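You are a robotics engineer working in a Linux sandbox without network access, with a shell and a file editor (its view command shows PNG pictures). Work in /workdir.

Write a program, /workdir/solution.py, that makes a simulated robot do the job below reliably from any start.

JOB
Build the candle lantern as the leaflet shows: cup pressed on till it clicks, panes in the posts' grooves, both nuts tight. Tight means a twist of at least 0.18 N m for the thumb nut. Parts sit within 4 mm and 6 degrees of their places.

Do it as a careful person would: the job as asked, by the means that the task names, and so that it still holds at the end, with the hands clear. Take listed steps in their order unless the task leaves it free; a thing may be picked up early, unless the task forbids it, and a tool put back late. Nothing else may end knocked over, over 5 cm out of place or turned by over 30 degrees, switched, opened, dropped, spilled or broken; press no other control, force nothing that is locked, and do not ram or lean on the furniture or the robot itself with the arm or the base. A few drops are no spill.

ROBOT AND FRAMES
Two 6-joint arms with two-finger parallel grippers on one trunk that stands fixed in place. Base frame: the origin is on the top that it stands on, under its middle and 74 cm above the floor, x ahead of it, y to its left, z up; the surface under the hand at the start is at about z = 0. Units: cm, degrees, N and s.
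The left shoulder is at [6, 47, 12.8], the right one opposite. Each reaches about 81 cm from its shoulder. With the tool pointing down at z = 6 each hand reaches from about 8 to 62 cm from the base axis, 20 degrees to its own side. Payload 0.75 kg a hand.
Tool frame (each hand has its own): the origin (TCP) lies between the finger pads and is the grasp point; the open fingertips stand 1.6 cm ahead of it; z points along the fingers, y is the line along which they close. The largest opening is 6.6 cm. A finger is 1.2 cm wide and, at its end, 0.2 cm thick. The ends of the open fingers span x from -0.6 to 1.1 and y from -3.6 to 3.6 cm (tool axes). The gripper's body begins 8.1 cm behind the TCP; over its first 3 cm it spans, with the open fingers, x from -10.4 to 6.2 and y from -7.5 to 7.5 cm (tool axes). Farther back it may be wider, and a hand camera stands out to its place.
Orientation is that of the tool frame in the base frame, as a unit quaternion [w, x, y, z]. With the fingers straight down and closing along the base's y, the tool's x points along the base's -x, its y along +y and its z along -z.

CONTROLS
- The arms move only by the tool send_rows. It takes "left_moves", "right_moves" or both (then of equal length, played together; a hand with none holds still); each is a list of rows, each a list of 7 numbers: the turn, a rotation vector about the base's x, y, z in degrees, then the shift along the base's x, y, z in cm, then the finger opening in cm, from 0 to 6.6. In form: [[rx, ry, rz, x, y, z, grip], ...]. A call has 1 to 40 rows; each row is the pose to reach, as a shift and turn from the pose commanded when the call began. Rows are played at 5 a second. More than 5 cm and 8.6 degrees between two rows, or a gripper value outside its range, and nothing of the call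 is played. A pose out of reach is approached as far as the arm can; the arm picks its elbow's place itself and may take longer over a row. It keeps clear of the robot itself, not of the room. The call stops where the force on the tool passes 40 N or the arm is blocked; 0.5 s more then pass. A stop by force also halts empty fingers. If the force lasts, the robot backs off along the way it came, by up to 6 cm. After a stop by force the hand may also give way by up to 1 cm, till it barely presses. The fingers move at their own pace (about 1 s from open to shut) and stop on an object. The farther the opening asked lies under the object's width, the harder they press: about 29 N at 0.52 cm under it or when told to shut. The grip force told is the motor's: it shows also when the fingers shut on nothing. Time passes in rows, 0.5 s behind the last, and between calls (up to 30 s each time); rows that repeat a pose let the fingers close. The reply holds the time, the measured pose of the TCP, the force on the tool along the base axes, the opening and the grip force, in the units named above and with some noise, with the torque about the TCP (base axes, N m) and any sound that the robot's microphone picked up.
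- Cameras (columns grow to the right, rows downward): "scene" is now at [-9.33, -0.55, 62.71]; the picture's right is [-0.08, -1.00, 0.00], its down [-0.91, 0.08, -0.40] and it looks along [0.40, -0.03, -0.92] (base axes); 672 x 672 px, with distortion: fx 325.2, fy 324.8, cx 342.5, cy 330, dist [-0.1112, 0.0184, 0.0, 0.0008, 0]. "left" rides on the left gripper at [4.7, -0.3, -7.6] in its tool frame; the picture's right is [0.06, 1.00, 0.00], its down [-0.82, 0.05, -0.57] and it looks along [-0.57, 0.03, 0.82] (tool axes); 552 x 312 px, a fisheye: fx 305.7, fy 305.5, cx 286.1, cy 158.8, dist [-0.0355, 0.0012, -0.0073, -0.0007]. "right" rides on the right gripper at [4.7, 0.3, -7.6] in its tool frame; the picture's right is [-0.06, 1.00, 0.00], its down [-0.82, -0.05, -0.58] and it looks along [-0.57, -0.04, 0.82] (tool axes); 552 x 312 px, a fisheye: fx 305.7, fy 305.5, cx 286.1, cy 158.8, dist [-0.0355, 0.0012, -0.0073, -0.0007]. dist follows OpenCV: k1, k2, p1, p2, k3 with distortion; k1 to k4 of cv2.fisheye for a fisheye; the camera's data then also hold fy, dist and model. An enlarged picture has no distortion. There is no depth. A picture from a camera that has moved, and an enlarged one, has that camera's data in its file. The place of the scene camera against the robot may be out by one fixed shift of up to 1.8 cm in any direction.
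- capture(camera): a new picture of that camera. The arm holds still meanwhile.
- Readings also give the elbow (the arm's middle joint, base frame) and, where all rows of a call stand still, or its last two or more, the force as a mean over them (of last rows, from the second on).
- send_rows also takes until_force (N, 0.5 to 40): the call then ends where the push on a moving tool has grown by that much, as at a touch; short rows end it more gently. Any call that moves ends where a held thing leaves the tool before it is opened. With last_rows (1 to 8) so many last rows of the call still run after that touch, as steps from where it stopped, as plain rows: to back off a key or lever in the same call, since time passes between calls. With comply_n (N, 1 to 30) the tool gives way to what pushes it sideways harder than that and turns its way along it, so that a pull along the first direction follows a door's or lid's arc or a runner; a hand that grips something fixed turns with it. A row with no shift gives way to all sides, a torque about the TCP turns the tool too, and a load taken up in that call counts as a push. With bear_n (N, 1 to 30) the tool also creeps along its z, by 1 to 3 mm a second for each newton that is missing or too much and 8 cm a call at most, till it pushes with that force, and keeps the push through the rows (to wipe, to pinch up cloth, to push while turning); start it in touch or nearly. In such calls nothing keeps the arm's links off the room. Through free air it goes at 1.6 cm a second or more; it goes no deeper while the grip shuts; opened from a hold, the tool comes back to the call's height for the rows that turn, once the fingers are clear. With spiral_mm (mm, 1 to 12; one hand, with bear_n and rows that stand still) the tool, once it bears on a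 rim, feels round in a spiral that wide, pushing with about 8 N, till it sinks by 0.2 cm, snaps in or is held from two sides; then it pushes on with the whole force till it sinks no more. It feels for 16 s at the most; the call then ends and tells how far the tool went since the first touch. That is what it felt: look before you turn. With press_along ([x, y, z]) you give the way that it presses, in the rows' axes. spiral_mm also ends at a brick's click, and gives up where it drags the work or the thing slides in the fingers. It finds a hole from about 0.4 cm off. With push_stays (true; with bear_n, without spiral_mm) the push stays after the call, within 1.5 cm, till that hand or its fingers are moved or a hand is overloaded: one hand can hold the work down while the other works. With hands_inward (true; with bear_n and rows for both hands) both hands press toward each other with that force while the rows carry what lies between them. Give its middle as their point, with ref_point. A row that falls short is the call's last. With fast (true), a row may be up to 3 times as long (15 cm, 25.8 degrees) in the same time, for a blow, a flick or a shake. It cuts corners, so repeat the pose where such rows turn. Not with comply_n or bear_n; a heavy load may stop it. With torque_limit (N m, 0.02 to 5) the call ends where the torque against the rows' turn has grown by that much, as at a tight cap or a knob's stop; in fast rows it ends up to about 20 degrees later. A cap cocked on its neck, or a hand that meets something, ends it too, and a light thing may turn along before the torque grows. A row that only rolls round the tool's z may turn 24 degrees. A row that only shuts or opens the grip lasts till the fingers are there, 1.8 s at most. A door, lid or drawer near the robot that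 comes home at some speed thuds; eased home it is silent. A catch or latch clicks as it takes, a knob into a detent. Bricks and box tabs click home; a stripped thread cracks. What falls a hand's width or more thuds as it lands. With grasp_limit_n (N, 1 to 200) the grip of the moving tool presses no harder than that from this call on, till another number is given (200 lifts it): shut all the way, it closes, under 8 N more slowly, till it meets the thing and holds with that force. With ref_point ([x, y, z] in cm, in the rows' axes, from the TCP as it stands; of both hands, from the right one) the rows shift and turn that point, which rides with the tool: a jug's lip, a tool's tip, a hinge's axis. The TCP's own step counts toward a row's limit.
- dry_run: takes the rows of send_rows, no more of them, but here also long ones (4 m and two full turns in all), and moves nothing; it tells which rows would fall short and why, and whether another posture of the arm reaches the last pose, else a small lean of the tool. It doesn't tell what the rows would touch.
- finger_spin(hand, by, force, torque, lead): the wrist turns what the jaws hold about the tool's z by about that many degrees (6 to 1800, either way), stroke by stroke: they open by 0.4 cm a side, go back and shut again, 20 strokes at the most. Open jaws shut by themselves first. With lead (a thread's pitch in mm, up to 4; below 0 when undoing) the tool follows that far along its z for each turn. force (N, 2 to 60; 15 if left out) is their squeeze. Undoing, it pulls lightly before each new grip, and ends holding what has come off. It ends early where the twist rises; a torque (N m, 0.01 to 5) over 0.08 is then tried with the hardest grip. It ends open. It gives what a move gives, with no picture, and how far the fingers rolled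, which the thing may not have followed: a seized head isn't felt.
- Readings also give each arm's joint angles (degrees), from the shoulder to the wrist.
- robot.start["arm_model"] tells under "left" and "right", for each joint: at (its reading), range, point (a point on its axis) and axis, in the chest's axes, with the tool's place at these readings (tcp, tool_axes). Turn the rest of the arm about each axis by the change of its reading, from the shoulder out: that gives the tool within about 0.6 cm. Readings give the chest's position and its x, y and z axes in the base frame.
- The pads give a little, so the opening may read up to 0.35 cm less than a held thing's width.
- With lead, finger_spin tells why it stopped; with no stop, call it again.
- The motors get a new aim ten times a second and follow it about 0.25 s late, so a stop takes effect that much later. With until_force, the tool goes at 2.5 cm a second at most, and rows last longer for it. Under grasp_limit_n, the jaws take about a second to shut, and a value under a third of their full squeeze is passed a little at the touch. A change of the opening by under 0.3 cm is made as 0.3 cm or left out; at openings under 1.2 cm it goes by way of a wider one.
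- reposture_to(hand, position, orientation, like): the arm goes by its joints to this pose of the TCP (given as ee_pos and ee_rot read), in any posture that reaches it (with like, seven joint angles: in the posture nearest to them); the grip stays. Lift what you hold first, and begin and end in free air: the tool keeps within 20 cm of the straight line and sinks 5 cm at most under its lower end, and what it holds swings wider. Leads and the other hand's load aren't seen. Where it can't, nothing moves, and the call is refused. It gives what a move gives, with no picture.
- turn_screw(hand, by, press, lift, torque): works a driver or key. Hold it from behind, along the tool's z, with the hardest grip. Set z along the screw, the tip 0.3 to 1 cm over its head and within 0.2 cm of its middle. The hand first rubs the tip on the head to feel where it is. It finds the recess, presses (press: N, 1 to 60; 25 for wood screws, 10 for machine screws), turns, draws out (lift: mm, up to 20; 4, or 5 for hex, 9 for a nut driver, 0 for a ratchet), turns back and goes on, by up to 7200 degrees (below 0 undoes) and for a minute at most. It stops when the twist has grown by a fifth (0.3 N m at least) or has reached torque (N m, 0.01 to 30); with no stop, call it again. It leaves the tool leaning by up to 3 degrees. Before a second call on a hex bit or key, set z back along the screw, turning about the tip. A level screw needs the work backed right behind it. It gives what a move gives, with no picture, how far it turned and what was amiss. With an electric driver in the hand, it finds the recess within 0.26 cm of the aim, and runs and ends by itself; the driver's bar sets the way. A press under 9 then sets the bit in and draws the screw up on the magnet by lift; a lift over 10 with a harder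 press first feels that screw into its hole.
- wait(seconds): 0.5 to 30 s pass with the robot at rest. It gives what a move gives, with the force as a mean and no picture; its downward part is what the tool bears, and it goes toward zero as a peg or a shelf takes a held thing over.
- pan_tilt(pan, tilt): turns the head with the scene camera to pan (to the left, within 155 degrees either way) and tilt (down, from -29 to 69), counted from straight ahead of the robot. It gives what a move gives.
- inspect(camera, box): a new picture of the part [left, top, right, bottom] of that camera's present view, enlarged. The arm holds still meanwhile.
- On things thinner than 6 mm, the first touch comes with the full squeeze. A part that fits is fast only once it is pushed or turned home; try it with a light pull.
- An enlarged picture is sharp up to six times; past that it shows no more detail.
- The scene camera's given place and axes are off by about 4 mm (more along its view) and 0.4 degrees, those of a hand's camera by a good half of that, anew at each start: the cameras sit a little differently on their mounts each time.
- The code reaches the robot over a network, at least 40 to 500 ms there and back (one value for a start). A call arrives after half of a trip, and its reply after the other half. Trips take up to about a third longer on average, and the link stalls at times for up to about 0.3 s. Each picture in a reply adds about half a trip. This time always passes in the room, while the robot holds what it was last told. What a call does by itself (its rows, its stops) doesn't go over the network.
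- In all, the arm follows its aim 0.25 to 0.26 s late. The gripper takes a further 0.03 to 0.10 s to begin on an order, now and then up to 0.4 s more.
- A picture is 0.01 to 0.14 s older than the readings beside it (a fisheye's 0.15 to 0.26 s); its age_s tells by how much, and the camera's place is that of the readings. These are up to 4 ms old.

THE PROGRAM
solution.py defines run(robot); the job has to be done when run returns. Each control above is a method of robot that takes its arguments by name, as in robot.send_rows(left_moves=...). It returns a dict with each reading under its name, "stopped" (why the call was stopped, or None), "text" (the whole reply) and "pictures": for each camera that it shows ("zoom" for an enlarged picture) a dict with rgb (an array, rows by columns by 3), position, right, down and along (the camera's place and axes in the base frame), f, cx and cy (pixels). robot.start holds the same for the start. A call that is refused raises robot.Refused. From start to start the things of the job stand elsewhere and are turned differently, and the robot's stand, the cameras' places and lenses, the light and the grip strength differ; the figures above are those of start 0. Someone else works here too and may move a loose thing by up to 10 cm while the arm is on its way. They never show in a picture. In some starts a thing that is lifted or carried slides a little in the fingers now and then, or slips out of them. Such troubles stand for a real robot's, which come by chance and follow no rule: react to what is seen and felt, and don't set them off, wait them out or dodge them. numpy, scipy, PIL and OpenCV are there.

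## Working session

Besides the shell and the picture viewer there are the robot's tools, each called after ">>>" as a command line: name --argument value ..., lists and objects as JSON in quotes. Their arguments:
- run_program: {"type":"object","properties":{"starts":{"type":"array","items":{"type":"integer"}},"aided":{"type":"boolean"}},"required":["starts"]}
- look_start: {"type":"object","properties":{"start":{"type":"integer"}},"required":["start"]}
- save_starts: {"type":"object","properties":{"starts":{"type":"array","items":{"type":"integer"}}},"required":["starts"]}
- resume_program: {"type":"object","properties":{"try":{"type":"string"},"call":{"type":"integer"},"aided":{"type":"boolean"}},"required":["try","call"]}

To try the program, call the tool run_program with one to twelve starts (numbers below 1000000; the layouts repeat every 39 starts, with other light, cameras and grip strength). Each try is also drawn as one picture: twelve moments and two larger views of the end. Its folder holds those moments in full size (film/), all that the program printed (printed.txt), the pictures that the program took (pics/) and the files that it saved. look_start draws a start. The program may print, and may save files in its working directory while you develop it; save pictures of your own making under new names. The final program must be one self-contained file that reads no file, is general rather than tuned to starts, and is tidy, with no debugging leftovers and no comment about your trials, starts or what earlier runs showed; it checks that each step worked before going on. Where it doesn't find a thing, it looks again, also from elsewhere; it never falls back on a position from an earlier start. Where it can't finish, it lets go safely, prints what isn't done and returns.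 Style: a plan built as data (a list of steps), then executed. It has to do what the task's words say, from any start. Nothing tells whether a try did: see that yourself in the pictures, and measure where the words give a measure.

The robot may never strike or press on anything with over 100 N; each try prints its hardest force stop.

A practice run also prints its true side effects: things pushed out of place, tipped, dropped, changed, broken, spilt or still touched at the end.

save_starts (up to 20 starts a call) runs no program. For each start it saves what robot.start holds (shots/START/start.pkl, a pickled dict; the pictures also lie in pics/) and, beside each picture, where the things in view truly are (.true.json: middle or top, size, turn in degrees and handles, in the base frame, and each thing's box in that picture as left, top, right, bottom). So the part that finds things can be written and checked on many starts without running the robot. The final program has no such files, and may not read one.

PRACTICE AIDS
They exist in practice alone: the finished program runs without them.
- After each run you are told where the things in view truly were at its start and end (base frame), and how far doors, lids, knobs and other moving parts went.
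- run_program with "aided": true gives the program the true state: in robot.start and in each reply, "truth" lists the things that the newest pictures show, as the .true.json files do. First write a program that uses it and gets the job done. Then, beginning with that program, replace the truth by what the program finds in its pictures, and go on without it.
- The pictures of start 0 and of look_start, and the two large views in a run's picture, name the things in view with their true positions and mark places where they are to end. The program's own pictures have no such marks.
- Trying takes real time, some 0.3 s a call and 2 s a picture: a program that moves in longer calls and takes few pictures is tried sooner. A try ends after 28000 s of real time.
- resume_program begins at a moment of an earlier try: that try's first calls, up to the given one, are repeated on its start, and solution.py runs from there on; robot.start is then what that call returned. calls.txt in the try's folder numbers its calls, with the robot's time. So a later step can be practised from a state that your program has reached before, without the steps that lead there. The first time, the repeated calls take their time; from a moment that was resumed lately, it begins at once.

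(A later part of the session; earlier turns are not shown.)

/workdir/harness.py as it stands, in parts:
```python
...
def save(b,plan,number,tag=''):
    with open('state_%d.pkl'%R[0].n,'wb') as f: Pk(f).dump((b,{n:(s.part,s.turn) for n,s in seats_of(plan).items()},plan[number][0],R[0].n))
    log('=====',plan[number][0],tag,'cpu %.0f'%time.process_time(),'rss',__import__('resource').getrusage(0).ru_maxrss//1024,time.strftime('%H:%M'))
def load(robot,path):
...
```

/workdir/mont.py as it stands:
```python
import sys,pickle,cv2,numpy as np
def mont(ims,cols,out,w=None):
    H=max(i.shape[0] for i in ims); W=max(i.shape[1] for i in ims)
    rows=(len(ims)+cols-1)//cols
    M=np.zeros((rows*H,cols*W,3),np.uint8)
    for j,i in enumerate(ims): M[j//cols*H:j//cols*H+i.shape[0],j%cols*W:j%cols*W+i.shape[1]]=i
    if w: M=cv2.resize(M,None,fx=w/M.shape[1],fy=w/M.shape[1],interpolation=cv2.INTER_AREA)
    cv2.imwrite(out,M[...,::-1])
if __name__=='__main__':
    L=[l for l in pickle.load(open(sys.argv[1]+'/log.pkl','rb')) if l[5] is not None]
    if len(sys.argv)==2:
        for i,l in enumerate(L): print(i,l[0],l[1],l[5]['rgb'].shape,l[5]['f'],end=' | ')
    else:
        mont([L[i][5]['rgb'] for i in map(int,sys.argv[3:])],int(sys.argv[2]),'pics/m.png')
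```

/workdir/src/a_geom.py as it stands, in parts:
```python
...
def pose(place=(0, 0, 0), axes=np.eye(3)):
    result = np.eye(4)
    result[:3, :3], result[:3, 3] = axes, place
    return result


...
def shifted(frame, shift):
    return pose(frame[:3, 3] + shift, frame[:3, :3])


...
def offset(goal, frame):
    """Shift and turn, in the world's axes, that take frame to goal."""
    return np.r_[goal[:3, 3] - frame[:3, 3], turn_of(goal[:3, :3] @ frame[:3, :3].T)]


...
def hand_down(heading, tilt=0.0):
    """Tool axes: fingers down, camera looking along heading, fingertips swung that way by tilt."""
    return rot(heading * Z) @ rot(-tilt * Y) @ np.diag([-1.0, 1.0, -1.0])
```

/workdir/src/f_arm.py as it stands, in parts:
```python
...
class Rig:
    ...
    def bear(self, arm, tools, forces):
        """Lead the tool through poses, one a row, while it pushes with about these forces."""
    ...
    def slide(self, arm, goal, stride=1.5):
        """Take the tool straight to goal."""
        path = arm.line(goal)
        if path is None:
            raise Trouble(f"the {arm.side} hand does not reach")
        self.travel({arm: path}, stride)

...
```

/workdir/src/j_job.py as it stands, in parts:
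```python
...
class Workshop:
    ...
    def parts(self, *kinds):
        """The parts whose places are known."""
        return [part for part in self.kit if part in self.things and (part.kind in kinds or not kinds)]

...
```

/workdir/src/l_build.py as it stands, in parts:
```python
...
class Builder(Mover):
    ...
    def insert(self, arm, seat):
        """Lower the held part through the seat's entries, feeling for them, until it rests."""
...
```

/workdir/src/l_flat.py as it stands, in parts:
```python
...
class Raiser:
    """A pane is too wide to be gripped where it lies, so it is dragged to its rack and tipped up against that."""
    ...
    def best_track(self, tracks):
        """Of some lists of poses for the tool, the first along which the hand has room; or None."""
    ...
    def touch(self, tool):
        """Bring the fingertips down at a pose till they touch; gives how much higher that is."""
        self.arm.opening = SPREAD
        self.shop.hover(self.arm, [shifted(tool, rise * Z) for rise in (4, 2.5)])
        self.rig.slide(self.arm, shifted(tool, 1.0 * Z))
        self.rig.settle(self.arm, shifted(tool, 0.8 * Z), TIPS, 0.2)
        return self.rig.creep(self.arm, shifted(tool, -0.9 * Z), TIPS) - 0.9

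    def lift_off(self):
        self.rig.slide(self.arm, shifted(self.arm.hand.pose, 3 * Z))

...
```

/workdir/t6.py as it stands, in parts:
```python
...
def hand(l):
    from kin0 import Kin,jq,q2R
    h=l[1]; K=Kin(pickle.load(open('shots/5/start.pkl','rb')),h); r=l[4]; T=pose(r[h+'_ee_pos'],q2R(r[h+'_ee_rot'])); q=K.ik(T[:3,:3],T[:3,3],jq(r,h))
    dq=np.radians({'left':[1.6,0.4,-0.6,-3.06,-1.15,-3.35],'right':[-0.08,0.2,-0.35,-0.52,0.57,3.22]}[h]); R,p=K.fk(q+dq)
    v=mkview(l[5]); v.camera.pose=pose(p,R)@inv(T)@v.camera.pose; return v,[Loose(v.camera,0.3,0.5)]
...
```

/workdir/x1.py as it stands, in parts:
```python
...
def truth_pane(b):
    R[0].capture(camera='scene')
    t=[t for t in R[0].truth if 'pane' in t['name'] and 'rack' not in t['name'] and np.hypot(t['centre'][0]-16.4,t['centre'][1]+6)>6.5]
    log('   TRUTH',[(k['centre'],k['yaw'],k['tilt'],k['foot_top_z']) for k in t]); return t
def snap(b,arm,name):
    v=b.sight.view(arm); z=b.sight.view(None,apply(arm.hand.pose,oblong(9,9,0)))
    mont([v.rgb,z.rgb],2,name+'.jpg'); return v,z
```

```bash
cd /workdir; cat src/l_build.py src/m_plan.py
```

```text
# ---------------------------------------------------------------- building

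class Seat:
    """A part's place on the base, and the heights over it at which the part has to find its way in."""

    def __init__(self, name, kind, frame, entries, guides=(), thread=0.0):
        self.name, self.kind, self.frame, self.entries = name, kind, frame, entries
        self.thread = thread  # how far over the seat a thread may stop the part
        self.guides = guides  # other seats, each with a point of its part that leads into this one
        self.part, self.turn = None, np.eye(4)
        self.swing = None     # of a nut: the hand's heading on the base, and the roll that it has room for
        self.rise = entries[0] + 1.0

    def stretch(self, arm, sites):
        """How far an arm has to stretch over the seat, with the base at a site or at each of many."""
        height = self.kind.depth + max(self.rise, self.kind.overlap + 0.8)
        points = np.c_[apply(self.frame, self.kind.points) + height * Z, np.ones(len(self.kind.points))]
        return arm.linkage.stretch(np.swapaxes(sites @ points.T, -1, -2)[..., :3]).min(-1)


PROBES = 0.09 * np.array([(0, 0, 0), (0, 0, 0), (0, 1, 0), (0, -1, 0), (1, 0, 0), (-1, 0, 0), (1, 1, 0), (-1, -1, 0)])
TIGHT = 0.23  # the twist, in N m and with the wrist's friction, that a tight nut resists
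FIRM = 0.28   # the twist that a nut is given, if the fingers do not slip first
SHORT = 0.09  # how far over the strap a nut waits for the other
AJAR = 3.4    # the opening in which the fingers go back round a nut


def movable(thing):
    return isinstance(thing, Part) and thing.kind in SMALL and thing.parent is None


class Builder(Mover):

    def __init__(self, robot):
        super().__init__(robot)
        self.seated, self.stopped_over = [], False
        self.under_way = None, None, None  # the arm, the seat and the part

    def spare(self, kind):
        """The known parts of a kind that are not built in yet."""
        return [part for part in self.parts(kind) if part not in self.seated]

    def lift_for(self, part):
        if part.parent is self.base:
            return max(2.5, {GLASS: 18.0, CORNER_POST: 5.0}.get(part.kind, 0) - part.place[2])
        return super().lift_for(part)

    # ------------------------------------------------------------ a site for the base

    def arms_for(self, seat, site=None):
        """The arms that reach a seat at a site and, for a part that cannot stand on the table, also its rack."""
        racked = [part for part in self.spare(seat.kind) if part.parent in self.parts(POST_RACK, PANE_RACK)]
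        return [arm for arm in self.arms if (site is None or seat.stretch(arm, site) < Linkage.STRETCH)
                and all(arm.linkage.stretch(part.place + 12 * Z) < 62 for part in racked)]

    def site_costs(self, sites, seats):
        """For each site: how hard the arms must stretch, and how many parts would have to change hands."""
        costs = np.zeros(len(sites))
        for seat in seats:
            parts, options = self.spare(seat.kind), [np.full(len(sites), np.inf)]
            for arm in self.arms_for(seat):
                stretch = seat.stretch(arm, sites)
                strain = np.where((stretch > 35) & (stretch < 58.7), 0.4 * (stretch - 57.5).clip(0), np.inf)
                handed = parts and all(arm.linkage.stretch(part.place + 6 * Z) > 58 for part in parts)
                options.append(strain + bool(handed) * (3.0 if seat.kind is TOP_FRAME else 1.2))
            costs += np.min(options, 0)
        return costs

    def reaches(self, site, seats):
        """Whether the hands have room at all these seats with the base at a site."""
        start, self.base.pose = self.base.pose, site
        loose = [part for part in self.parts() if part.kind in SMALL and part.parent is None]
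        try:
            for seat in seats:
                tools = [site @ seat.frame @ flat(0, 0, turn) @ grip for grip in seat.kind.grips(0)
                         for turn in ([0] if len(seat.kind.holds) > 4 else np.arange(0, 360, seat.kind.period))]
                spaces = [self.space(arm, loose + self.arm_bodies(), opening=seat.kind.opening)
                          for arm in self.arms_for(seat, site)]
                if not any(self.grip_cost(space, seat.kind, tool, seat.rise) < np.inf for space in spaces for tool in tools):
                    return False
            return True
        finally:
            self.base.pose = start

    def sites(self, seats):
        """Sites from which the seats can be filled, those that make the least work first."""
        others = [thing for thing in self.things if thing not in self.arm_bodies() and not thing.rides_on(self.base)]
        grid = np.mgrid[16:42:1.5, -24:24:1.0, 15:180:15].reshape(3, -1).T
        costs = self.site_costs(np.array([flat(*site) for site in grid]), seats)
        costs += (length(grid[:, :2] - self.base.place[:2]) / 100 + (19 - grid[:, 0]).clip(0) / 10
                  + np.abs(wrap(grid[:, 2] - yaw_of(self.base.pose), 180)) / 400)
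        for k, thing in product(np.flatnonzero(costs < np.inf), others):
            room = gap(BASE.shape, flat(*grid[k]), thing.shape, thing.pose) if costs[k] < np.inf else FAR
            costs[k] += (FAR - room) / 20 if room > (1.4 if movable(thing) else 2.5) else 1.0 if movable(thing) else np.inf
        taken = []
        for k in np.argsort(costs)[:np.sum(costs < np.inf)]:
            if all(length((grid[k] - other) * [1, 1, 0.1]) > 2.5 for other in taken):
                taken.append(grid[k])
                yield flat(*grid[k])

    def best_carry(self, site, loose):
        """The carry to a site that needs the fewest of the loose parts cleared away: its cost, itself and those."""
        best = np.inf, None, None
        hemmed = [part for part in loose if length(part.place - site[:3, 3]) < 26
                  and not any(self.takes(arm, part, part.pose, site) for arm in self.arms)
                  and any(self.takes(arm, part, part.pose, flat(99, 0)) for arm in self.arms)]
        for carry in Carry.options(self, site):
            blocking = list(dict.fromkeys(carry.in_the_way() + hemmed))
            cost = len(blocking) + carry.lift / 5
            if cost < best[0] and set(blocking) <= set(loose) and carry.find_holds(blocking):
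                best = cost, carry, blocking
        return best

    def choose_carry(self, sites, seats):
        """Of the first few sites that the base can be carried to, the best: cost, carry and what is in its way."""
        carries, loose = [], [part for part in self.parts() if movable(part) and self.gets_at(part)]
        for count, site in enumerate(sites):
            cost, carry, blocking = self.best_carry(site, loose) if self.reaches(site, seats) else (np.inf, None, None)
            if carry:
                carries.append((cost + self.site_costs(site[None], seats)[0] + count / 20, carry, blocking))
            if len(carries) == 4 or count == 24:
                break
        return min(carries, key=lambda item: item[0], default=(np.inf, None, None))

    def place_base(self, seats):
        """Bring the base to where the hands can fill these seats from straight above, or to a stop on the way."""
        cost, carry, blocking = self.choose_carry(self.sites(seats), seats)
        stops = sorted((flat(*stop) for stop in product((20, 24, 28, 32), (-4, 1, 6, 11), (60, 90, 120))),
                       key=lambda stop: length(offset(stop, flat(25, 3, 80)) * [1, 1, 0, 0, 0, 0.2]))
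        if cost > 5 and not self.stopped_over:
            self.stopped_over = True
            cost, carry, blocking = min((cost, carry, blocking), self.choose_carry(stops, []), key=lambda item: item[0])
        if not carry:
            raise Trouble("the base cannot be brought within reach")
        log('CARRY', round(cost, 1), carry.site[:2, 3], yaw_of(carry.site).round(), round(carry.turn), carry.lift, list(carry.holds.values()), [b.name for b in blocking])
        for part in sorted(blocking, key=lambda part: -part.kind.height):
            wanted = [arm for seat in seats if seat.kind is part.kind for arm in self.arms_for(seat, carry.site)]
            nearest = min(wanted or [self.glazier()], key=lambda arm: length(part.place - arm.linkage.shoulder))
            self.shift(part, nearest, carry.poses)
        self.park()
        self.carry_base(carry)

    def make_room(self):
        """Move the tall parts that the posts would keep the hands from."""
        posts = Body("posts", rack_shape(SOCKET + 1.1, SOCKET + 1.1, BOARD + POST + TENON), self.base.pose)
        for part in self.parts(STRAP, HOOD):
            if not part.fallen() and not self.gets_at(part, [posts]) and self.gets_at(part):
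                self.shift(part, self.glazier())

    # ------------------------------------------------------------ putting a part in

    def pose_of(self, seat):
        """A seat's pose in the room, shifted and turned along with the parts that lead into it."""
        frame = seat.frame
        if seat.guides:
            drawn = np.array([apply(guide.frame @ guide.turn, point) for guide, point in seat.guides])
            found = np.array([apply(guide.part.local, point) for guide, point in seat.guides])
            turn = np.degrees(np.cross(unit(drawn[1] - drawn[0]), unit(found[1] - found[0]))[2])
            frame = moved(frame, np.r_[(found - drawn).mean(0)[:2], 0, 0, 0, turn])
        return self.base.pose @ frame @ seat.turn

    def shaky(self, parts):
        """Parts of the lantern, as loose as they sit in it."""
        play = {CORNER_POST: (0.03, 1.5), TOP_FRAME: (0.04, 0.2), HOOD: (0.05, 0.5), STRAP: (0.06, 0.4), NUT: (0.03, 0)}
        return [Loose(part, (shift, shift, 0.02), (0.1, 0.1, turn))
                for part in parts if part.kind in play for shift, turn in [play[part.kind]]]

    def work_views(self, arm, part):
        deck = self.deck if self.deck.parent is self.base else self.base
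        return [self.sight.view(arm), self.sight.view(None, outline_points([part, deck]))]

    def look_at_work(self, arm, part, slack, views=None):
        """Fit a part, held or put in, and the lantern to pictures from the hand and from the head."""
        others = [other for other in self.family(self.base) if other is not part]
        views = views or self.work_views(arm, part)
        for _ in range(2):
            loose = [self.in_hand(arm, slack) if part is arm.held else Loose(part, 0.15 * slack, 1.5 * slack),
                     on_table(self.base, 0.15 * slack, 0.5 * slack), *self.shaky(others)]
            if self.sight.measure(arm, views, [part, *others], loose, least=0.4, rest=0.4):
                return
            self.sight.measure(None, views, others, [on_table(self.base, 0.8, 3)])
        raise Trouble(f"the {part.name} or the lantern is not where it should be")

    def hardest(self, seats):
        """Of the seats that are still empty, the one that is hardest to reach."""
        return max((seat for seat in seats if seat.part is None), key=lambda seat: min(
            [seat.stretch(arm, self.base.pose) for arm in self.arms_for(seat)] or [0]))

    def take(self, way, seat):
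        seat.turn = inv(self.base.pose @ seat.frame) @ way.goal
        self.under_way = way.arm, seat, way.part
        self.pick(way)

    def fetch(self, seats, stage):
        """Get a part for one of the seats into a hand that reaches that seat.

        Where no hand has a way, the base is stood elsewhere for the rest of the stage, or the part is brought nearer.
        """
        kind = seats[0].kind
        self.search(*LARGE, *[kind] * (not self.spare(kind)))
        for part in filter(Part.fallen, self.parts()):
            self.stand_up(part)
        self.stopped_over = False
        for _ in range(5):
            seat, parts = self.hardest(seats), self.spare(kind)
            if not parts or self.missing(BASE):
                raise Trouble(f"no {kind.name if self.base in self.things else 'base'} is to be seen")
            way = cheapest(self.way(part, self.base.pose @ seat.frame, seat.rise) for part in parts)
            if way:
                log('WAY', seat.name, way.arm.side, round(way.cost, 1))
                return self.take(way, seat)
            rest = [seat for seat in stage if seat.part is None]
            if not self.reaches(self.base.pose, rest) and not any(part.kind is TOP_FRAME for part in self.seated):
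                self.place_base(rest)
            elif self.arms_for(seat, self.base.pose) and parts[0].parent is None:
                self.shift(*min(product(parts, self.arms_for(seat, self.base.pose)),
                                key=lambda pair: pair[1].linkage.stretch(pair[0].place)))
        raise Trouble(f"there is no way to bring the {kind.name} to its seat")

    def insert(self, arm, seat):
        """Lower the held part through the seat's entries, feeling for them, until it rests."""
        rig, part = self.rig, arm.held

        def tool(height, shift=np.zeros(3)):
            return self.pose_of(seat) @ pose(shift + height * Z) @ inv(part.local)

        for _ in range(3):
            self.bring(arm, self.pose_of(seat) @ pose(seat.rise * Z))
            reached = all(arm.linkage.solve(tool(height), Linkage.STRETCH + 0.4) is not None for height in (0, seat.rise))
            if reached and self.sunk(part) < 0.55 * part.kind.overlap:
                break
            self.grip_anew(arm)
        self.hover(arm, [tool(seat.rise + more) for more in (0.8, 0)])
        self.look_at_work(arm, part, 1.0)
        rig.slide(arm, tool(seat.entries[0] + 0.7), 0.5)
        for entry in seat.entries:
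            for probe in PROBES:
                if rig.creep(arm, tool(entry + 0.5), part.local[:3, 3], 0.4) > 0.6:
                    raise Trouble(f"the {part.name} meets something on its way in")
                self.look_at_work(arm, part, 0.4)
                left = rig.creep(arm, tool(entry - 0.45, probe), part.local[:3, 3])
                log('entry', entry, left, offset(part.pose, self.pose_of(seat)))
                if left < 0.15:
                    break
                rig.slide(arm, tool(entry + 0.7), 0.5)
            else:
                raise Trouble(f"the {part.name} does not go in")
        rig.creep(arm, tool(min(0.5 + seat.thread, entry - 0.4)), part.local[:3, 3], 0.8, 12)
        left = rig.creep(arm, tool(-0.6), part.local[:3, 3], 0.2)
        log('seated', left - 0.6, offset(part.pose, self.pose_of(seat)))

    def click_home(self, arm):
        """Press the held part down, harder and harder, till it clicks."""
        rig, joints = self.rig, arm.joints
        for force in (8, 13, 18, 22, 26, 29, 31):
            if "snap" in rig.heard or rig.push(arm, joints, force):
                break
            log('press', force, arm.force, arm.hand.place - arm.linkage.real(joints)[:3, 3], arm.joints - joints)
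        rig.ease(arm)
        if "snap" not in rig.heard:
            raise Trouble(f"the {arm.held.name} does not click")

    def install(self, seats, stage):
        """Fill one of these seats; stage are all the seats that are filled with the base at one site."""
        arm, seat, part = self.under_way
        if part not in self.parts() or part.parent not in (self.base, arm.hand):
            self.under_way = None, None, None
            self.fetch(seats, stage)
        elif not arm.held and not self.sits(seat, part):
            way = self.way(part, self.base.pose @ seat.frame, seat.rise)
            if not way:
                raise Trouble(f"there is no way to take the {part.name} out again")
            self.take(way, seat)
        arm, seat, part = self.under_way
        if arm.held:
            self.rig.heard = ""
            self.insert(arm, seat)
            if seat.kind is CUP:
                self.click_home(arm)
                part.pose = self.pose_of(seat)
            self.release(arm, self.base)
            views = self.work_views(arm, part)
            if not self.sits(seat, part):
                places = [part.local, inv(self.base.pose) @ self.pose_of(seat) @ pose(0.65 * seat.thread * Z)]
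                self.sight.likeliest(views, part, places, lambda: Loose(part, 0.15, 1.5))
            self.look_at_work(arm, part, 1.0, views)
        log('DONE', seat.name, offset(part.pose, self.pose_of(seat)))
        if not self.sits(seat, part):
            raise Trouble(f"the {part.name} does not sit right")
        seat.part, self.under_way = part, (None, None, None)
        self.seated.append(part)

    def sits(self, seat, part, screwed=False):
        miss = offset(part.pose, self.pose_of(seat))
        miss[2] -= np.clip(miss[2], 0, 0 if screwed else seat.thread)
        return length(miss[:3]) < 0.35 and length(miss[3:5] if part.kind.round else miss[3:]) < 5

    # ------------------------------------------------------------ screwing

    def roll_room(self, arm, seat):
        """The heading, on the base, in the middle of the widest roll that the hand has at a nut; and that roll."""
        place = apply(self.base.pose @ seat.frame, 2.2 * Z)
        space, bearing = self.space(arm, [seat.part, *self.arm_bodies()], opening=AJAR), bearing_of(arm, place)
        joints = arm.linkage.solve(pose(place, hand_down(bearing)))
        if joints is not None:
            rolls = np.arange(-160, 161, 5)
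            room = np.array([space.clearance(joints + roll * np.eye(6)[5]) for roll in rolls])
            for span in (80, 70, 60, 50, 40):
                least = np.lib.stride_tricks.sliding_window_view(room, span // 5 + 1).min(1)
                if least.max() > 0.2:
                    return bearing - rolls[least.argmax()] - span / 2 - yaw_of(self.base.pose), span
        raise Trouble(f"the {arm.side} hand has no room to turn the {seat.name}")

    def nut_grip(self, seat, roll=0.0):
        return pose(seat.part.place + 2.0 * Z, hand_down(yaw_of(self.base.pose) + seat.swing[0] - roll))

    def reach_nut(self, seat):
        """Bring the open fingers round a nut; gives the arm and its roll."""
        arm = min(self.arms, key=lambda arm: seat.stretch(arm, self.base.pose))
        seat.swing = seat.swing or self.roll_room(arm, seat)
        arm.opening = AJAR
        if length(arm.hand.place - self.nut_grip(seat)[:3, 3]) > 0.5:
            self.back_off(arm)
            self.hover(arm, [NUT.clear_of(self.nut_grip(seat), 1.5)])
            self.look_at_work(arm, seat.part, 1.0)
            self.rig.slide(arm, self.nut_grip(seat))
        return arm, seat.swing[1]

    def wind_up(self, arm, seat):
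        """Centre the open fingers on a nut, at the start of their roll."""
        tool = self.nut_grip(seat, -seat.swing[1] / 2)
        self.rig.slide(arm, tool, 4.0)
        self.rig.settle(arm, tool)
        self.rig.ease(arm)

    def gap_under(self, seat):
        return apply(inv(self.deck.pose), seat.part.place)[2] - FRAME - FOOT

    def run_down(self, seat):
        """Run a nut down in quick strokes till it is just short of the strap."""
        arm, span = self.reach_nut(seat)
        stroke = [(0, 0.0), *[(span / 4, 0.0)] * 4, (0, 0.0), (0, AJAR), *[(-span / 4, AJAR)] * 4]
        advance = PITCH * span / 360
        for _ in range(12):
            strokes = min(6, round((self.gap_under(seat) - SHORT) / advance))
            log('screw', seat.name, round(self.gap_under(seat), 2), span)
            if strokes < 2:
                return
            self.wind_up(arm, seat)
            for count in ((strokes + 1) // 2, strokes // 2):
                if self.rig.roll(arm, stroke * count + [(0, AJAR)] * 2):
                    raise Trouble(f"the {seat.name} does not turn freely")
            seat.part.local = shifted(seat.part.local, -strokes * advance * Z)
            self.look_at_work(arm, seat.part, 0.7)
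        raise Trouble(f"the {seat.name} does not run down")

    def twist(self, arm, span, limit):
        """A stroke in steps, till the nut resists a twist of limit; gives the twist after each step."""
        felt, rolled = [0.0], 0
        while rolled < span and felt[-1] < limit:
            step = min(10 if felt[-1] > limit - 0.06 else 20, span - rolled)
            if self.rig.roll(arm, [(0, 0.0), (step, 0.0), (0, 0.0), (0, 0.0)]):
                raise Trouble("the fingers lose the nut")
            rolled += step
            felt.append(arm.moment[2])
        log('   twist', limit, rolled, felt[1:], 'w', arm.width)
        self.rig.roll(arm, [(0, AJAR), *[(-rolled / 4, AJAR)] * 4, (0, AJAR), (0, AJAR)])
        return felt[1:]

    def screw_home(self, seat):
        """Tighten a nut; gives whether it was tight already."""
        (arm, span), peaks = self.reach_nut(seat), []
        for stroke in range(12):
            if stroke % 4 == 0:
                self.wind_up(arm, seat)
            felt = self.twist(arm, span, FIRM if stroke else TIGHT)
            if not stroke and max(felt[:2]) >= TIGHT:
                return True
            seat.part.local = shifted(seat.part.local, -np.clip(self.gap_under(seat), 0, PITCH * span / 360) * Z)
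            peaks.append(max(felt))
            if stroke % 4 == 3:
                self.look_at_work(arm, seat.part, 0.7)
            if peaks[-1] >= FIRM or sum(peak >= TIGHT for peak in peaks) == 3:
                return False
        raise Trouble(f"the {seat.name} does not get tight")

    def tighten(self, seats):
        """Tighten the nuts by turns, as each eases the other, till one is found to be tight already."""
        for visit, seat in enumerate(seats * 4):
            if self.screw_home(seat) and visit:
                return
        raise Trouble("the nuts do not stay tight")

    # ------------------------------------------------------------ trouble, and the end

    def back_off(self, arm):
        """Draw a hand out of the work: an empty one along its fingers, a full one upward."""
        if arm.held and arm.width < arm.held.kind.width * 0.5:
            self.forget(arm.held)
            arm.held.attach(None)
            arm.held = None
        if not arm.held and arm.opening < arm.width + 0.3 and arm.opening < WIDE:
            self.rig.grip([arm], min(arm.width + 1.0, WIDE))
        for _ in range(10):
            way = Z if arm.held else -arm.hand.pose[:3, 2]
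            path = arm.line(shifted(arm.hand.pose, 2 * way))
            if path is None or self.space(arm).clearance(arm.joints) > 1.2:
                break
            self.rig.drive({arm: path}, 0.8)

    def look_below(self, part):
        """Look whether a part that has left the fingers has dropped back into its rack, or on into its seat."""
        (parent, local), (_, seat, taken), lost_at = part.home, self.under_way, part.pose
        places = [(parent, parent.pose @ local)] if parent else []
        if taken is part:
            places += [(self.base, self.pose_of(seat) @ pose(height * Z)) for height in (0.65 * seat.thread, *seat.entries)]
        for part.parent, part.pose in places:
            if length((part.pose - lost_at)[:2, 3]) < 2 and self.sight.measure(
                    None, [self.sight.view(None, outline_points([part]))], [part], [Loose(part, 0.1, 1.5)]):
                self.things.append(part)
                return
        part.parent, part.pose = None, lost_at

    def regroup(self, afresh):
        """Draw the hands back and look round; a held part is put back to start afresh, or if it has no seat to go to."""
        for arm in self.arms:
            self.back_off(arm)
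        self.park(*[arm for arm in self.arms if not arm.held])
        for part in self.missing():
            if part.home:
                self.look_below(part)
        if self.sight.table is not None:
            self.look_round()
        for arm in self.arms:
            if arm.held and (afresh or arm.held not in self.under_way):
                self.put_back(arm)

    def finish(self, seats):
        """Take the hands away, and see that each part sits where it belongs."""
        for arm in self.arms:
            self.back_off(arm)
        self.park()
        parts = self.family(self.base)
        view = self.sight.view(None, outline_points(parts))
        fit = Fit([view], parts, [on_table(self.base, 0.3, 1), *self.shaky(parts)], self.sight.screens()).search()
        log('FINISH', [(part.name, round(fit.quality(part), 2), round(fit.seen[part])) for part in parts])
        if fit.quality() < self.sight.GOOD:
            raise Trouble("the lantern does not look right")
        for seat in seats:
            if not self.sits(seat, seat.part, screwed=True):
                raise Trouble(f"the {seat.name} does not sit right")

    def give_up(self):
        """Put what is held back where it was taken from, and take the hands away."""
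        self.regroup(True)
        self.park()


# ---------------------------------------------------------------- the plan

def make_plan():
    """The steps, each a name, a method of the builder and its arguments, in the leaflet's order."""
    top, deck = BOARD + POST, BOARD + POST + FRAME
    cup = Seat("cup", CUP, flat(0, 0, 0, BOARD), [0.7])
    candle = Seat("candle", CANDLE, flat(0, 0, 0, BOARD + 1.4), [2.0])
    posts = [Seat(f"post {k + 1}", CORNER_POST, flat(a * SOCKET, b * SOCKET, 180 + 90 * k, BOARD), [TENON])
             for k, (a, b) in enumerate(CORNERS)]
    panes = [Seat(f"pane {k + 1}", GLASS, flat(0, 0, 90 * k) @ flat(0, SOCKET, 0, BOARD), [POST + TENON, POST],
                  [(posts[k], (0.7, 0, POST)), (posts[(k + 1) % 4], (0, 0.7, POST))]) for k in range(4)]
    frame = Seat("top frame", TOP_FRAME, flat(0, 0, 0, top), [ROD_TOP - top, TENON])
    hood = Seat("hood", HOOD, flat(0, 0, 0, deck - 0.8), [0.8], [(frame, 3 * X), (frame, -3 * X)])
    strap = Seat("strap", STRAP, flat(0, 0, 0, deck), [ROD_TOP - deck])
    nuts = [Seat(f"nut {k + 1}", NUT, flat(x, 0, 0, deck + FOOT), [ROD_TOP - deck - FOOT], thread=1.0)
            for k, x in enumerate((ROD, -ROD))]
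    lower, upper = [cup, candle, *posts], [*panes, frame, hood, strap, *nuts]
    return [
        ("clear the view", Builder.wake),
        ("find the parts", Builder.survey),
        ("learn the arms' errors", Builder.calibrate),
        ("find the hidden parts", Builder.search),
        ("press the cup on", Builder.install, [cup], lower),
        ("put the candle in", Builder.install, [candle], lower),
        ("make room round the base", Builder.make_room),
        *[(f"put post {k + 1} in", Builder.install, posts, lower) for k in range(4)],
        *[(f"slide pane {k + 1} in", Builder.install, panes, upper) for k in range(4)],
        ("put the top frame on", Builder.install, [frame], upper),
        ("put the hood in", Builder.install, [hood], upper),
        ("put the strap on", Builder.install, [strap], upper),
        *[(f"set nut {k + 1} on its rod", Builder.install, nuts, upper) for k in range(2)],
        # A nut tightened alone would lever the frame off the posts, so both are run down first.
        *[(f"run nut {k + 1} down", Builder.run_down, nuts[k]) for k in range(2)],
        ("tighten the nuts", Builder.tighten, nuts[::-1]),
        ("check the lantern", Builder.finish, lower + upper),
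    ]


def carry_out(builder, step, tries=7):
    """Do a step, regrouping after each trouble; gives whether it is done."""
    name, action, *arguments = step
    for attempt in range(tries):
        try:
            if attempt:
                builder.regroup(afresh=attempt % 3 == 0)
            action(builder, *arguments)
            return True
        except (Trouble, builder.rig.robot.Refused) as trouble:
            print(f"{name}: {trouble}")
    return False


def run(robot):
    builder, plan = Builder(robot), make_plan()
    for number, step in enumerate(plan):
        if not carry_out(builder, step):
            carry_out(builder, ("let go", Builder.give_up), 2)
            print("not done:", "; ".join(name for name, *_ in plan[number:]))
            return
    print("the lantern is built")
```

```bash
cd /workdir; ls runs | tail -8; ls runs/046_start123; tail -30 runs/046_start123/log.txt; cat x1.py; cat dev.py; cat edit1.py; cat upgrade.py
```

```text
039_start138
040_start123
041_start123
042_start123
043_start123
044_start123
045_start123
046_start123
arc12.jpg
arc16.jpg
arc4.jpg
arc8.jpg
arc99.jpg
calls.txt
film
film.png
log.txt
ov
pics
printed.txt
raw.txt
solution.py
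state_748.pkl
state_780.pkl
truth.txt
[729 1098s]    skim [-0.08  0.36  0.06  0.7   0.2   1.09] [  4.6 -19.5  13.6]
[730 1099s]    skim [0.03 0.2  0.05 0.53 0.02 0.45] [  3.3 -21.8  21.2]
[731 1101s]    skim [ 0.19  0.02  0.07 -0.03  0.26 -0.74] [  1.2 -22.6  21.1]
[732 1102s]    skim [-0.01  0.43  0.05  1.05 -0.35  1.26] [  1.8 -26.1  24.3]
[732 1102s] MOVE 0.0 -0.025044103457799394 [-0.01  0.43  0.08  1.05 -0.35  1.26] [  1.8 -26.1  24.3]
[735 1104s] look r OK pane 0.85/318 | hand [ 0.02  0.02 -0.   -0.04 -0.01 -0.03] | pane [ 0.64  0.65 -0.    0.    0.   -1.89] 0.5s
[735 1104s] (18.22 -22.37 0.00 y1.6 l0.0)
[736 1104s]    TRUTH [([18.4, -22.3, 0.2], 91.0, 90, [0.0, 0.3])]
[736 1104s] route [('(22.33 -27.09 0.00 y1.6 l0.0)', 9.0)] 0.16392107300000003
[744 1121s] MOVE 9.0 -0.060459978856915716 [ 0.09  0.31  0.07  0.36 -0.07 -0.32] [1.7 6.1 2.7]
[747 1123s] look r OK pane 0.82/281 | hand [-0.06 -0.04  0.02 -0.01 -0.01  0.04] | pane [-0.36 -0.25  0.    0.   -0.   -0.35] 0.5s
[747 1123s] (21.97 -27.34 0.00 y1.2 l0.0)
[748 1123s]    TRUTH [([22.3, -27.2, 0.2], 91.0, 90, [0.0, 0.3])]
[748 1123s] route [] 0.12970794999999935
[748 1123s] ===== slide pane 4 in  cpu 5 rss 194 12:04
[756 1136s]    skim [-0.03 -0.09 -0.08 -0.03  0.13  0.12] [ 0.9  2.5 -4.9]
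[757 1138s]    skim [-0.02  0.11  0.15  0.04 -0.19  0.59] [-3.3 -4.9  2.4]
[758 1139s]    skim [-0.05  0.05  0.05 -0.1  -0.15 -0.21] [-3.5 -5.4  0.1]
[759 1140s]    skim [ 0.15  0.03  0.06  0.19 -0.1  -0.21] [-4.7 -4.9  0.1]
[760 1142s] PUSHED 0.08019266175614936 [ 0.12  0.08  0.06  0.55  0.4  -0.2 ] [-16.2  -1.   -2.9]
[761 1143s] ARC 4 [-1.98  0.51 -0.07  1.07  4.02 -1.41] [ 0.5  1.1 -5.1]
[764 1143s]    TRUTH [([23.8, -27.2, 0.2], 90.0, 90, [0.0, 0.3])]
[765 1145s] ARC 8 [-1.92  0.76  0.39  1.73  3.35 -0.94] [-2.8 -3.4 -2.9]
[768 1145s]    TRUTH [([23.8, -27.2, 0.2], 90.0, 90, [0.0, 0.3])]
[769 1148s] ARC 12 [-1.05  0.58  0.8   1.51  1.38 -0.61] [-4.5 -4.5 -2.1]
[772 1148s]    TRUTH [([23.8, -27.2, 0.2], 90.0, 90, [0.0, 0.3])]
[773 1150s] ARC 16 [ 0.1  -0.11  1.21  0.14 -1.22 -0.67] [-6.1 -3.6 -2.8]
[776 1150s]    TRUTH [([23.8, -27.2, 0.2], 90.0, 90, [0.0, 0.3])]
[780 1152s]    TRUTH [([23.8, -27.2, 0.2], 90.0, 90, [0.0, 0.3])]
[780 1152s] ===== slide pane 4 in  cpu 6 rss 194 12:04
from harness import *
import harness as H
def torque_lead(arm,joints,force):
    return np.degrees(arm.linkage.jacobian(joints)[:3]).T@force/100/Linkage.STIFFNESS
def bear(rig,arm,tools,forces,rest=2):
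    path=[arm.linkage.solve(t,59.5) for t in tools]
    aims=[a+torque_lead(arm,j,np.asarray(f,float)) for a,j,f in zip(arm.aims(path)[1:],path,forces)]
    aims=spread({arm:[arm.aim,*aims]},2.0)[arm]
    r=rig.send({arm:aims+aims[-1:]*rest})
    log('   bear',len(aims),'miss',offset(tools[-1],arm.hand.pose),'F',arm.force,r)
    return r
def tips(place,heading):
    return pose(place,hand_down(heading))@pose((-0.35,0,-1.6))
def truth_pane(b):
    R[0].capture(camera='scene')
    t=[t for t in R[0].truth if 'pane' in t['name'] and 'rack' not in t['name'] and np.hypot(t['centre'][0]-16.4,t['centre'][1]+6)>6.5]
    log('   TRUTH',[(k['centre'],k['yaw'],k['tilt'],k['foot_top_z']) for k in t]); return t
def snap(b,arm,name):
    v=b.sight.view(arm); z=b.sight.view(None,apply(arm.hand.pose,oblong(9,9,0)))
    mont([v.rgb,z.rgb],2,name+'.jpg'); return v,z
import glob,pickle,json,sys,time
for f in sorted(glob.glob('/workdir/src/*.py')): exec(compile(open(f).read(),f,'exec'))
np.set_printoptions(precision=2,suppress=True,linewidth=180)
from mont import mont
def pics(run): return [l for l in pickle.load(open(run+'/log.pkl','rb')) if l[5] is not None]
def overlay(view,bodies,screens=(),k=1,crop=None,gamma=0.8):
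    im=cv2.resize((255*(view.rgb/255)**gamma).astype(np.uint8),None,fx=k,fy=k,interpolation=cv2.INTER_CUBIC)
    allp=[]
    for b in bodies:
        t=Trace(view,b,[*bodies,*screens],4.0)
        if len(t.points)==0: continue
        t.locate(); gap,clear=t.match(3,1); allp.append(t.pixels)
        for p,g,c in zip(t.pixels,gap,clear):
            q=np.rint((p+0.5)*k-0.5).astype(int)
            im[max(q[1],0):q[1]+1+(k>1),max(q[0],0):q[0]+1+(k>1)]=(0,255,0) if abs(g)<1 and c>0.4 else (255,0,255)
    if crop and allp:
        a=np.vstack(allp); c=((a.min(0)+a.max(0))/2*k).astype(int); c=c.clip(crop//2,np.maximum(np.array(im.shape[1::-1])-crop//2,crop//2))
        im=im[max(c[1]-crop//2,0):c[1]+crop//2,max(c[0]-crop//2,0):c[0]+crop//2]
    return im
def filepic(base):
    p=json.load(open(base+'.json')); p['rgb']=cv2.imread(base+'.png')[...,::-1].copy(); return p
def rectify(view,frame,hx,hy,s=40):
    gx,gy=np.meshgrid(np.arange(-hx,hx,1/s),np.arange(hy,-hy,-1/s))
    px=view.project(apply(frame,np.stack([gx,gy,0*gx],-1))).astype(np.float32)
    return cv2.remap(view.rgb,px,None,cv2.INTER_CUBIC)
def pic_of(run,n):
    calls=[int(l.split()[0]) for l in open('/workdir/runs/%s/calls.txt'%run) if l.split()[-1] in('capture','inspect')]
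    files=sorted((f for f in glob.glob('/workdir/runs/%s/pics/*.json'%run) if '.true' not in f),key=lambda f:int(f.split('/')[-1].split('_')[0]))
    return files[len(files)-len(calls)+calls.index(n)][:-5]
import re
def sub(path, old, new, count=1):
    s=open('src/'+path).read()
    assert s.count(old)>=1,(path,old[:60])
    assert count!=1 or s.count(old)==1,(path,old[:60],s.count(old))
    open('src/'+path,'w').write(s.replace(old,new))
def between(path, start, end, new):
    s=open('src/'+path).read()
    assert s.count(start)==1,(path,start,s.count(start))
    a=s.index(start); b=s.index(end,a+len(start)) if end else len(s)
    open('src/'+path,'w').write(s[:a]+new+s[b:])
b.deck,b.base,b.post_rack,b.pane_rack=b.kit[:4]
if not b.under_way or len(b.under_way)==2: b.under_way=None,None,None
```

View /workdir/runs/046_start123/arc4.jpg

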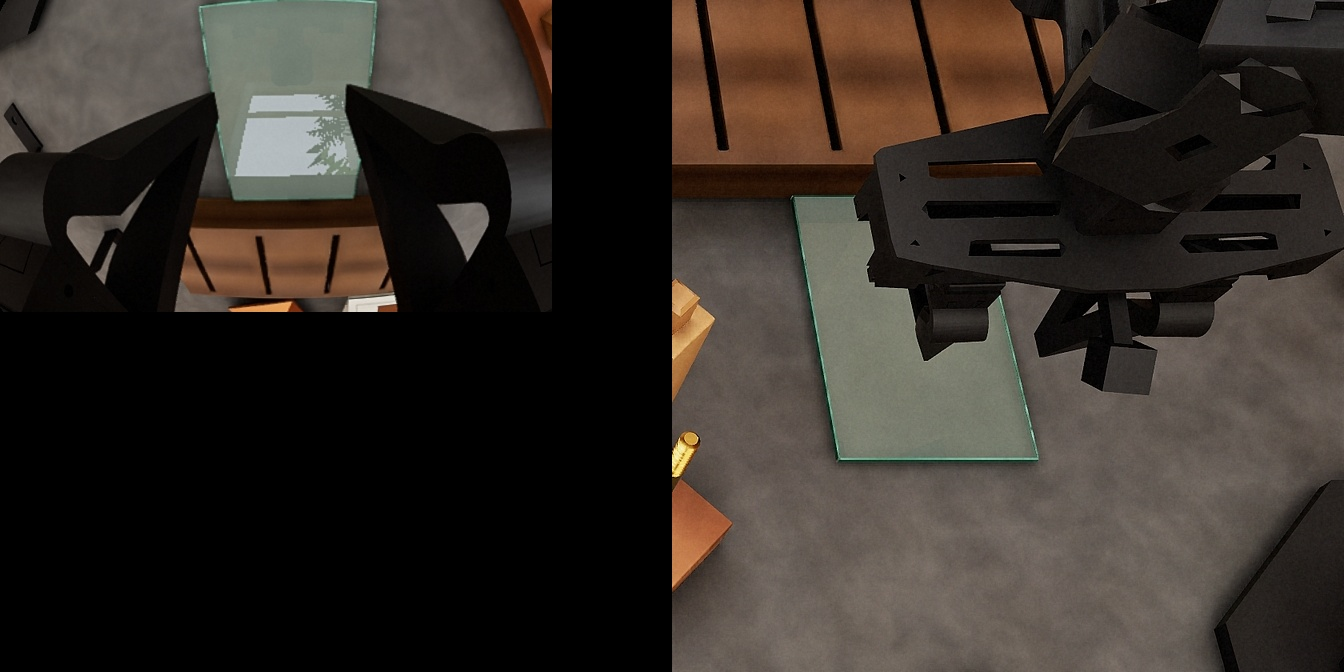

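View /workdir/runs/046_start123/arc99.jpg

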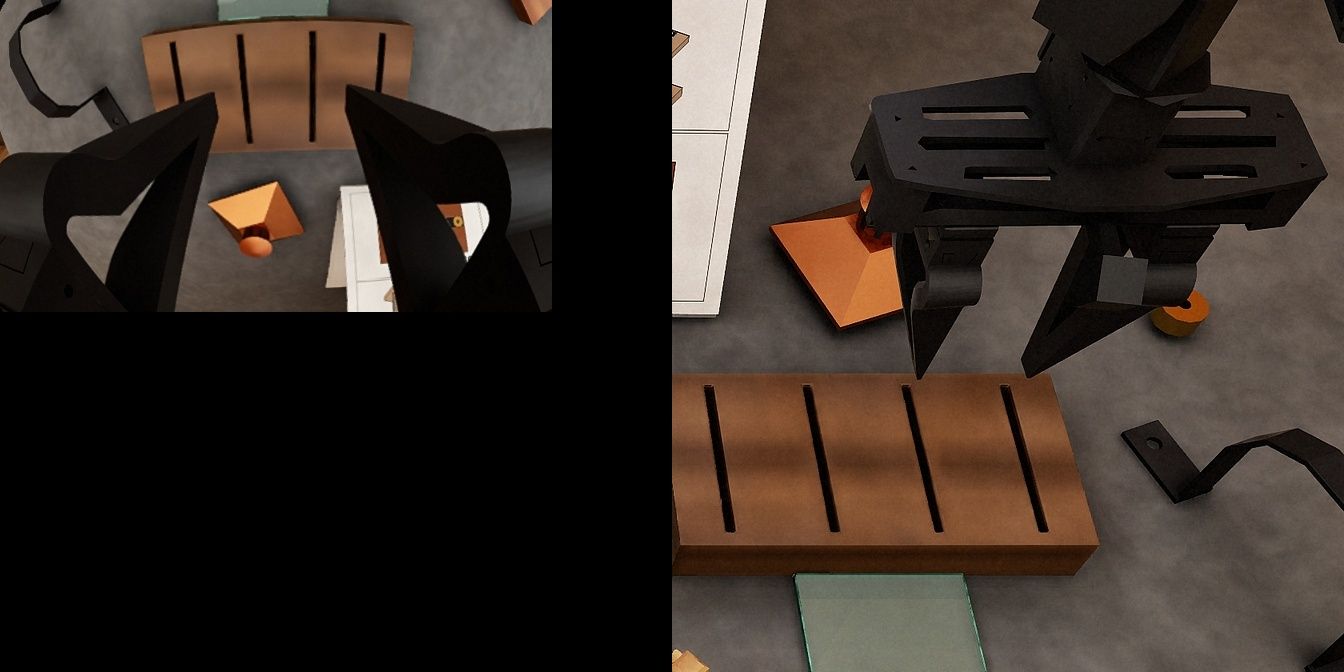

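```bash
cd /workdir; cat > solution.py <<'EOF'
import sys; sys.path.insert(0,'/workdir')
def run(robot):
    import x1 as X, dev, time
    from x1 import np,log,flat,rot,pose,Z,Y,shifted,apply,hand_down,offset,PANE
    b,plan,k=X.load(robot,'046_start123/state_748.pkl'); arm=b.right; rig=b.rig
    part=[p for p in b.parts(X.GLASS) if p.parent is None][0]
    r=X.Raiser(b,part); wall=b.wall
    def tool(place,s,th): return wall@pose(place,rot(-th*Y)@hand_down(90*s))@pose((-0.35,-s*(2.2+0.2),-1.6))
    for th in (45,30):
      for s in (1,-1):
        tools=r.best_track([[tool((-PANE-0.3-d,0,0),s,th) for d in (2.7,1.8,0.9,0)]])
        log('variant',th,s,tools is not None)
        if tools is None: continue
        rise=r.touch(tools[0])+0.03
        for t in tools:
            rig.slide(arm,shifted(t,rise*Z)); log('  skim',offset(shifted(t,rise*Z),arm.hand.pose),arm.force)
        ok=False
        for h in (0,0.1,0.2,0.35,0.5,0.8,1.2,1.8):
            t=shifted(tool((-np.sqrt(PANE**2-h*h)-0.3,0,h),s,th),rise*Z)
            rig.bear(arm,[t],[wall[:3,:3]@np.array([4.0,0,0])]); log('  lift',h,offset(t,arm.hand.pose),arm.force)
            tr=X.truth_pane(b)
            if h in (0,1.8): X.snap(b,arm,'v%d_%d_%d'%(th,s,h*10))
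        if tr and tr[0]['foot_top_z'][1]>0.8: X.save(b,plan,k); return
        r.lift_off()
EOF
```

```text
(no output)
```

>>> resume_program --try "046_start123" --call 748 --aided true

```text
start 123: the program ran to its end; ended at 1152 s after 30 calls; force stops 0; side effects: lantern pane is still touched; picture: runs/047_start123/film.png
truly, at the start (base frame, cm): lantern base middle [27.8, -1.3, 9.5], turned -66.0 degrees; beeswax candle middle [-0.2, -20.8, 3.5], turned -116.0 degrees; corner post middle [37.5, 35.4, 8.5], turned -90.0 degrees; glass pane middle [35.5, -19.4, 7.0], turned 0.0 degrees; corner post middle [37.5, 29.8, 8.5], turned 0.0 degrees; glass pane middle [35.5, -24.4, 7.0], turned 0.0 degrees; corner post middle [37.5, 24.2, 8.5], turned -90.0 degrees; glass pane middle [35.5, -29.6, 7.0], turned 0.0 degrees; corner post middle [37.5, 18.6, 8.5], turned 180.0 degrees; glass pane middle [35.5, -34.4, 7.0], turned 0.0 degrees; top frame middle [12.9, 28.6, 0.8], turned -163.0 degrees; copper hood middle [9.3, -9.0, 2.8], turned 21.0 degrees; strap handle middle [27.0, -42.6, 3.8], turned 156.0 degrees; candle cup middle [10.5, 9.7, 1.7], turned -143.0 degrees; thumb nut middle [6.3, -27.2, 0.8], turned 90.0 degrees; thumb nut middle [21.7, -28.0, 0.8], turned 59.0 degrees
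truly, at the end (base frame, cm): lantern base middle [16.3, -6.0, 9.5], turned -136.0 degrees; beeswax candle middle [16.3, -5.9, 7.1], turned 139.0 degrees; corner post middle [9.5, -5.9, 8.7], turned -48.0 degrees; glass pane middle [19.8, -9.4, 8.7], turned 44.0 degrees; corner post middle [16.2, -12.7, 8.7], turned 44.0 degrees; glass pane middle [13.0, -2.5, 8.7], turned 44.0 degrees; corner post middle [23.1, -6.1, 8.7], turned 134.0 degrees; glass pane middle [19.8, -2.7, 8.7], turned 134.0 degrees; corner post middle [16.4, 0.8, 8.7], turned -136.0 degrees; glass pane middle [23.9, -27.2, 1.0], turned 90.0 degrees; top frame middle [12.9, 28.6, 0.8], turned -163.0 degrees; copper hood middle [50.2, -29.9, 2.8], turned -70.0 degrees; strap handle middle [30.2, -45.9, 3.8], turned -159.0 degrees; candle cup middle [16.3, -6.0, 3.9], turned 127.0 degrees; thumb nut middle [6.3, -27.2, 0.8], turned 90.0 degrees; thumb nut middle [46.4, -46.0, 0.8], turned -4.0 degrees
```

```bash
cd /workdir; cat runs/047_start123/log.txt; ls runs/047_start123
```

```text
[748 0s] variant 45 1 True
[755 1137s]   skim [-0.   -0.06 -0.06 -0.04  0.05  0.06] [ 0.8 -4.2  2.8]
[756 1138s]   skim [ 0.02  0.04 -0.05 -0.21  0.07  0.33] [-2.1  6.2 -3.9]
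[757 1140s]   skim [ 0.03 -0.04 -0.01 -0.01 -0.05 -0.34] [-2.2  5.2 -4.1]
[758 1141s]   skim [-0.02  0.04 -0.03  0.05 -0.06 -0.4 ] [-2.7  5.4 -4.1]
[759 1142s]   lift 0 [-0.11 -0.08 -0.04  0.05  0.23 -0.32] [-6.9 -4.3  4.9]
[760 1142s]    TRUTH [([23.9, -27.2, 0.2], 90.0, 90, [0.0, 0.3])]
[763 1144s]   lift 0.1 [-0.13 -0.12 -0.06 -0.09  0.51 -0.19] [-6.7 -0.7 -6.1]
[764 1144s]    TRUTH [([23.9, -27.2, 0.2], 90.0, 90, [0.0, 0.3])]
[765 1145s]   lift 0.2 [-0.11 -0.1  -0.07  0.01  0.38 -0.49] [-8.2  4.5 -6.5]
[766 1145s]    TRUTH [([23.8, -27.2, 0.2], 90.0, 90, [0.0, 0.4])]
[767 1146s]   lift 0.35 [-0.13 -0.14 -0.02  0.19  0.36 -0.51] [-6.2  0.7 -7.8]
[768 1146s]    TRUTH [([23.8, -27.2, 0.3], 90.0, 89, [0.0, 0.5])]
[769 1148s]   lift 0.5 [-0.11 -0.13 -0.07  0.06  0.36 -0.56] [-6.9  3.6 -6.4]
[770 1148s]    TRUTH [([23.9, -27.2, 0.4], 90.0, 88, [0.0, 0.7])]
[771 1149s]   lift 0.8 [-0.15 -0.09 -0.03 -0.1   0.47 -0.34] [-7.3 -0.7 -7.6]
[772 1149s]    TRUTH [([23.9, -27.2, 0.5], 90.0, 87, [0.0, 1.0])]
[773 1150s]   lift 1.2 [-0.12 -0.08 -0.05 -0.12  0.5  -0.42] [-8.7  1.  -7.7]
[774 1150s]    TRUTH [([23.9, -27.2, 0.7], 90.0, 85, [0.0, 1.4])]
[775 1151s]   lift 1.8 [-0.11 -0.1  -0.11  0.07  0.55 -0.58] [-8.  -1.5 -5.4]
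[776 1151s]    TRUTH [([23.9, -27.2, 1.0], 90.0, 82, [0.0, 2.0])]
[778 1151s] ===== slide pane 4 in  cpu 1 rss 121 13:04
calls.txt
film
film.png
log.txt
pics
printed.txt
raw.txt
solution.py
state_778.pkl
truth.txt
v45_1_0.jpg
v45_1_18.jpg
```

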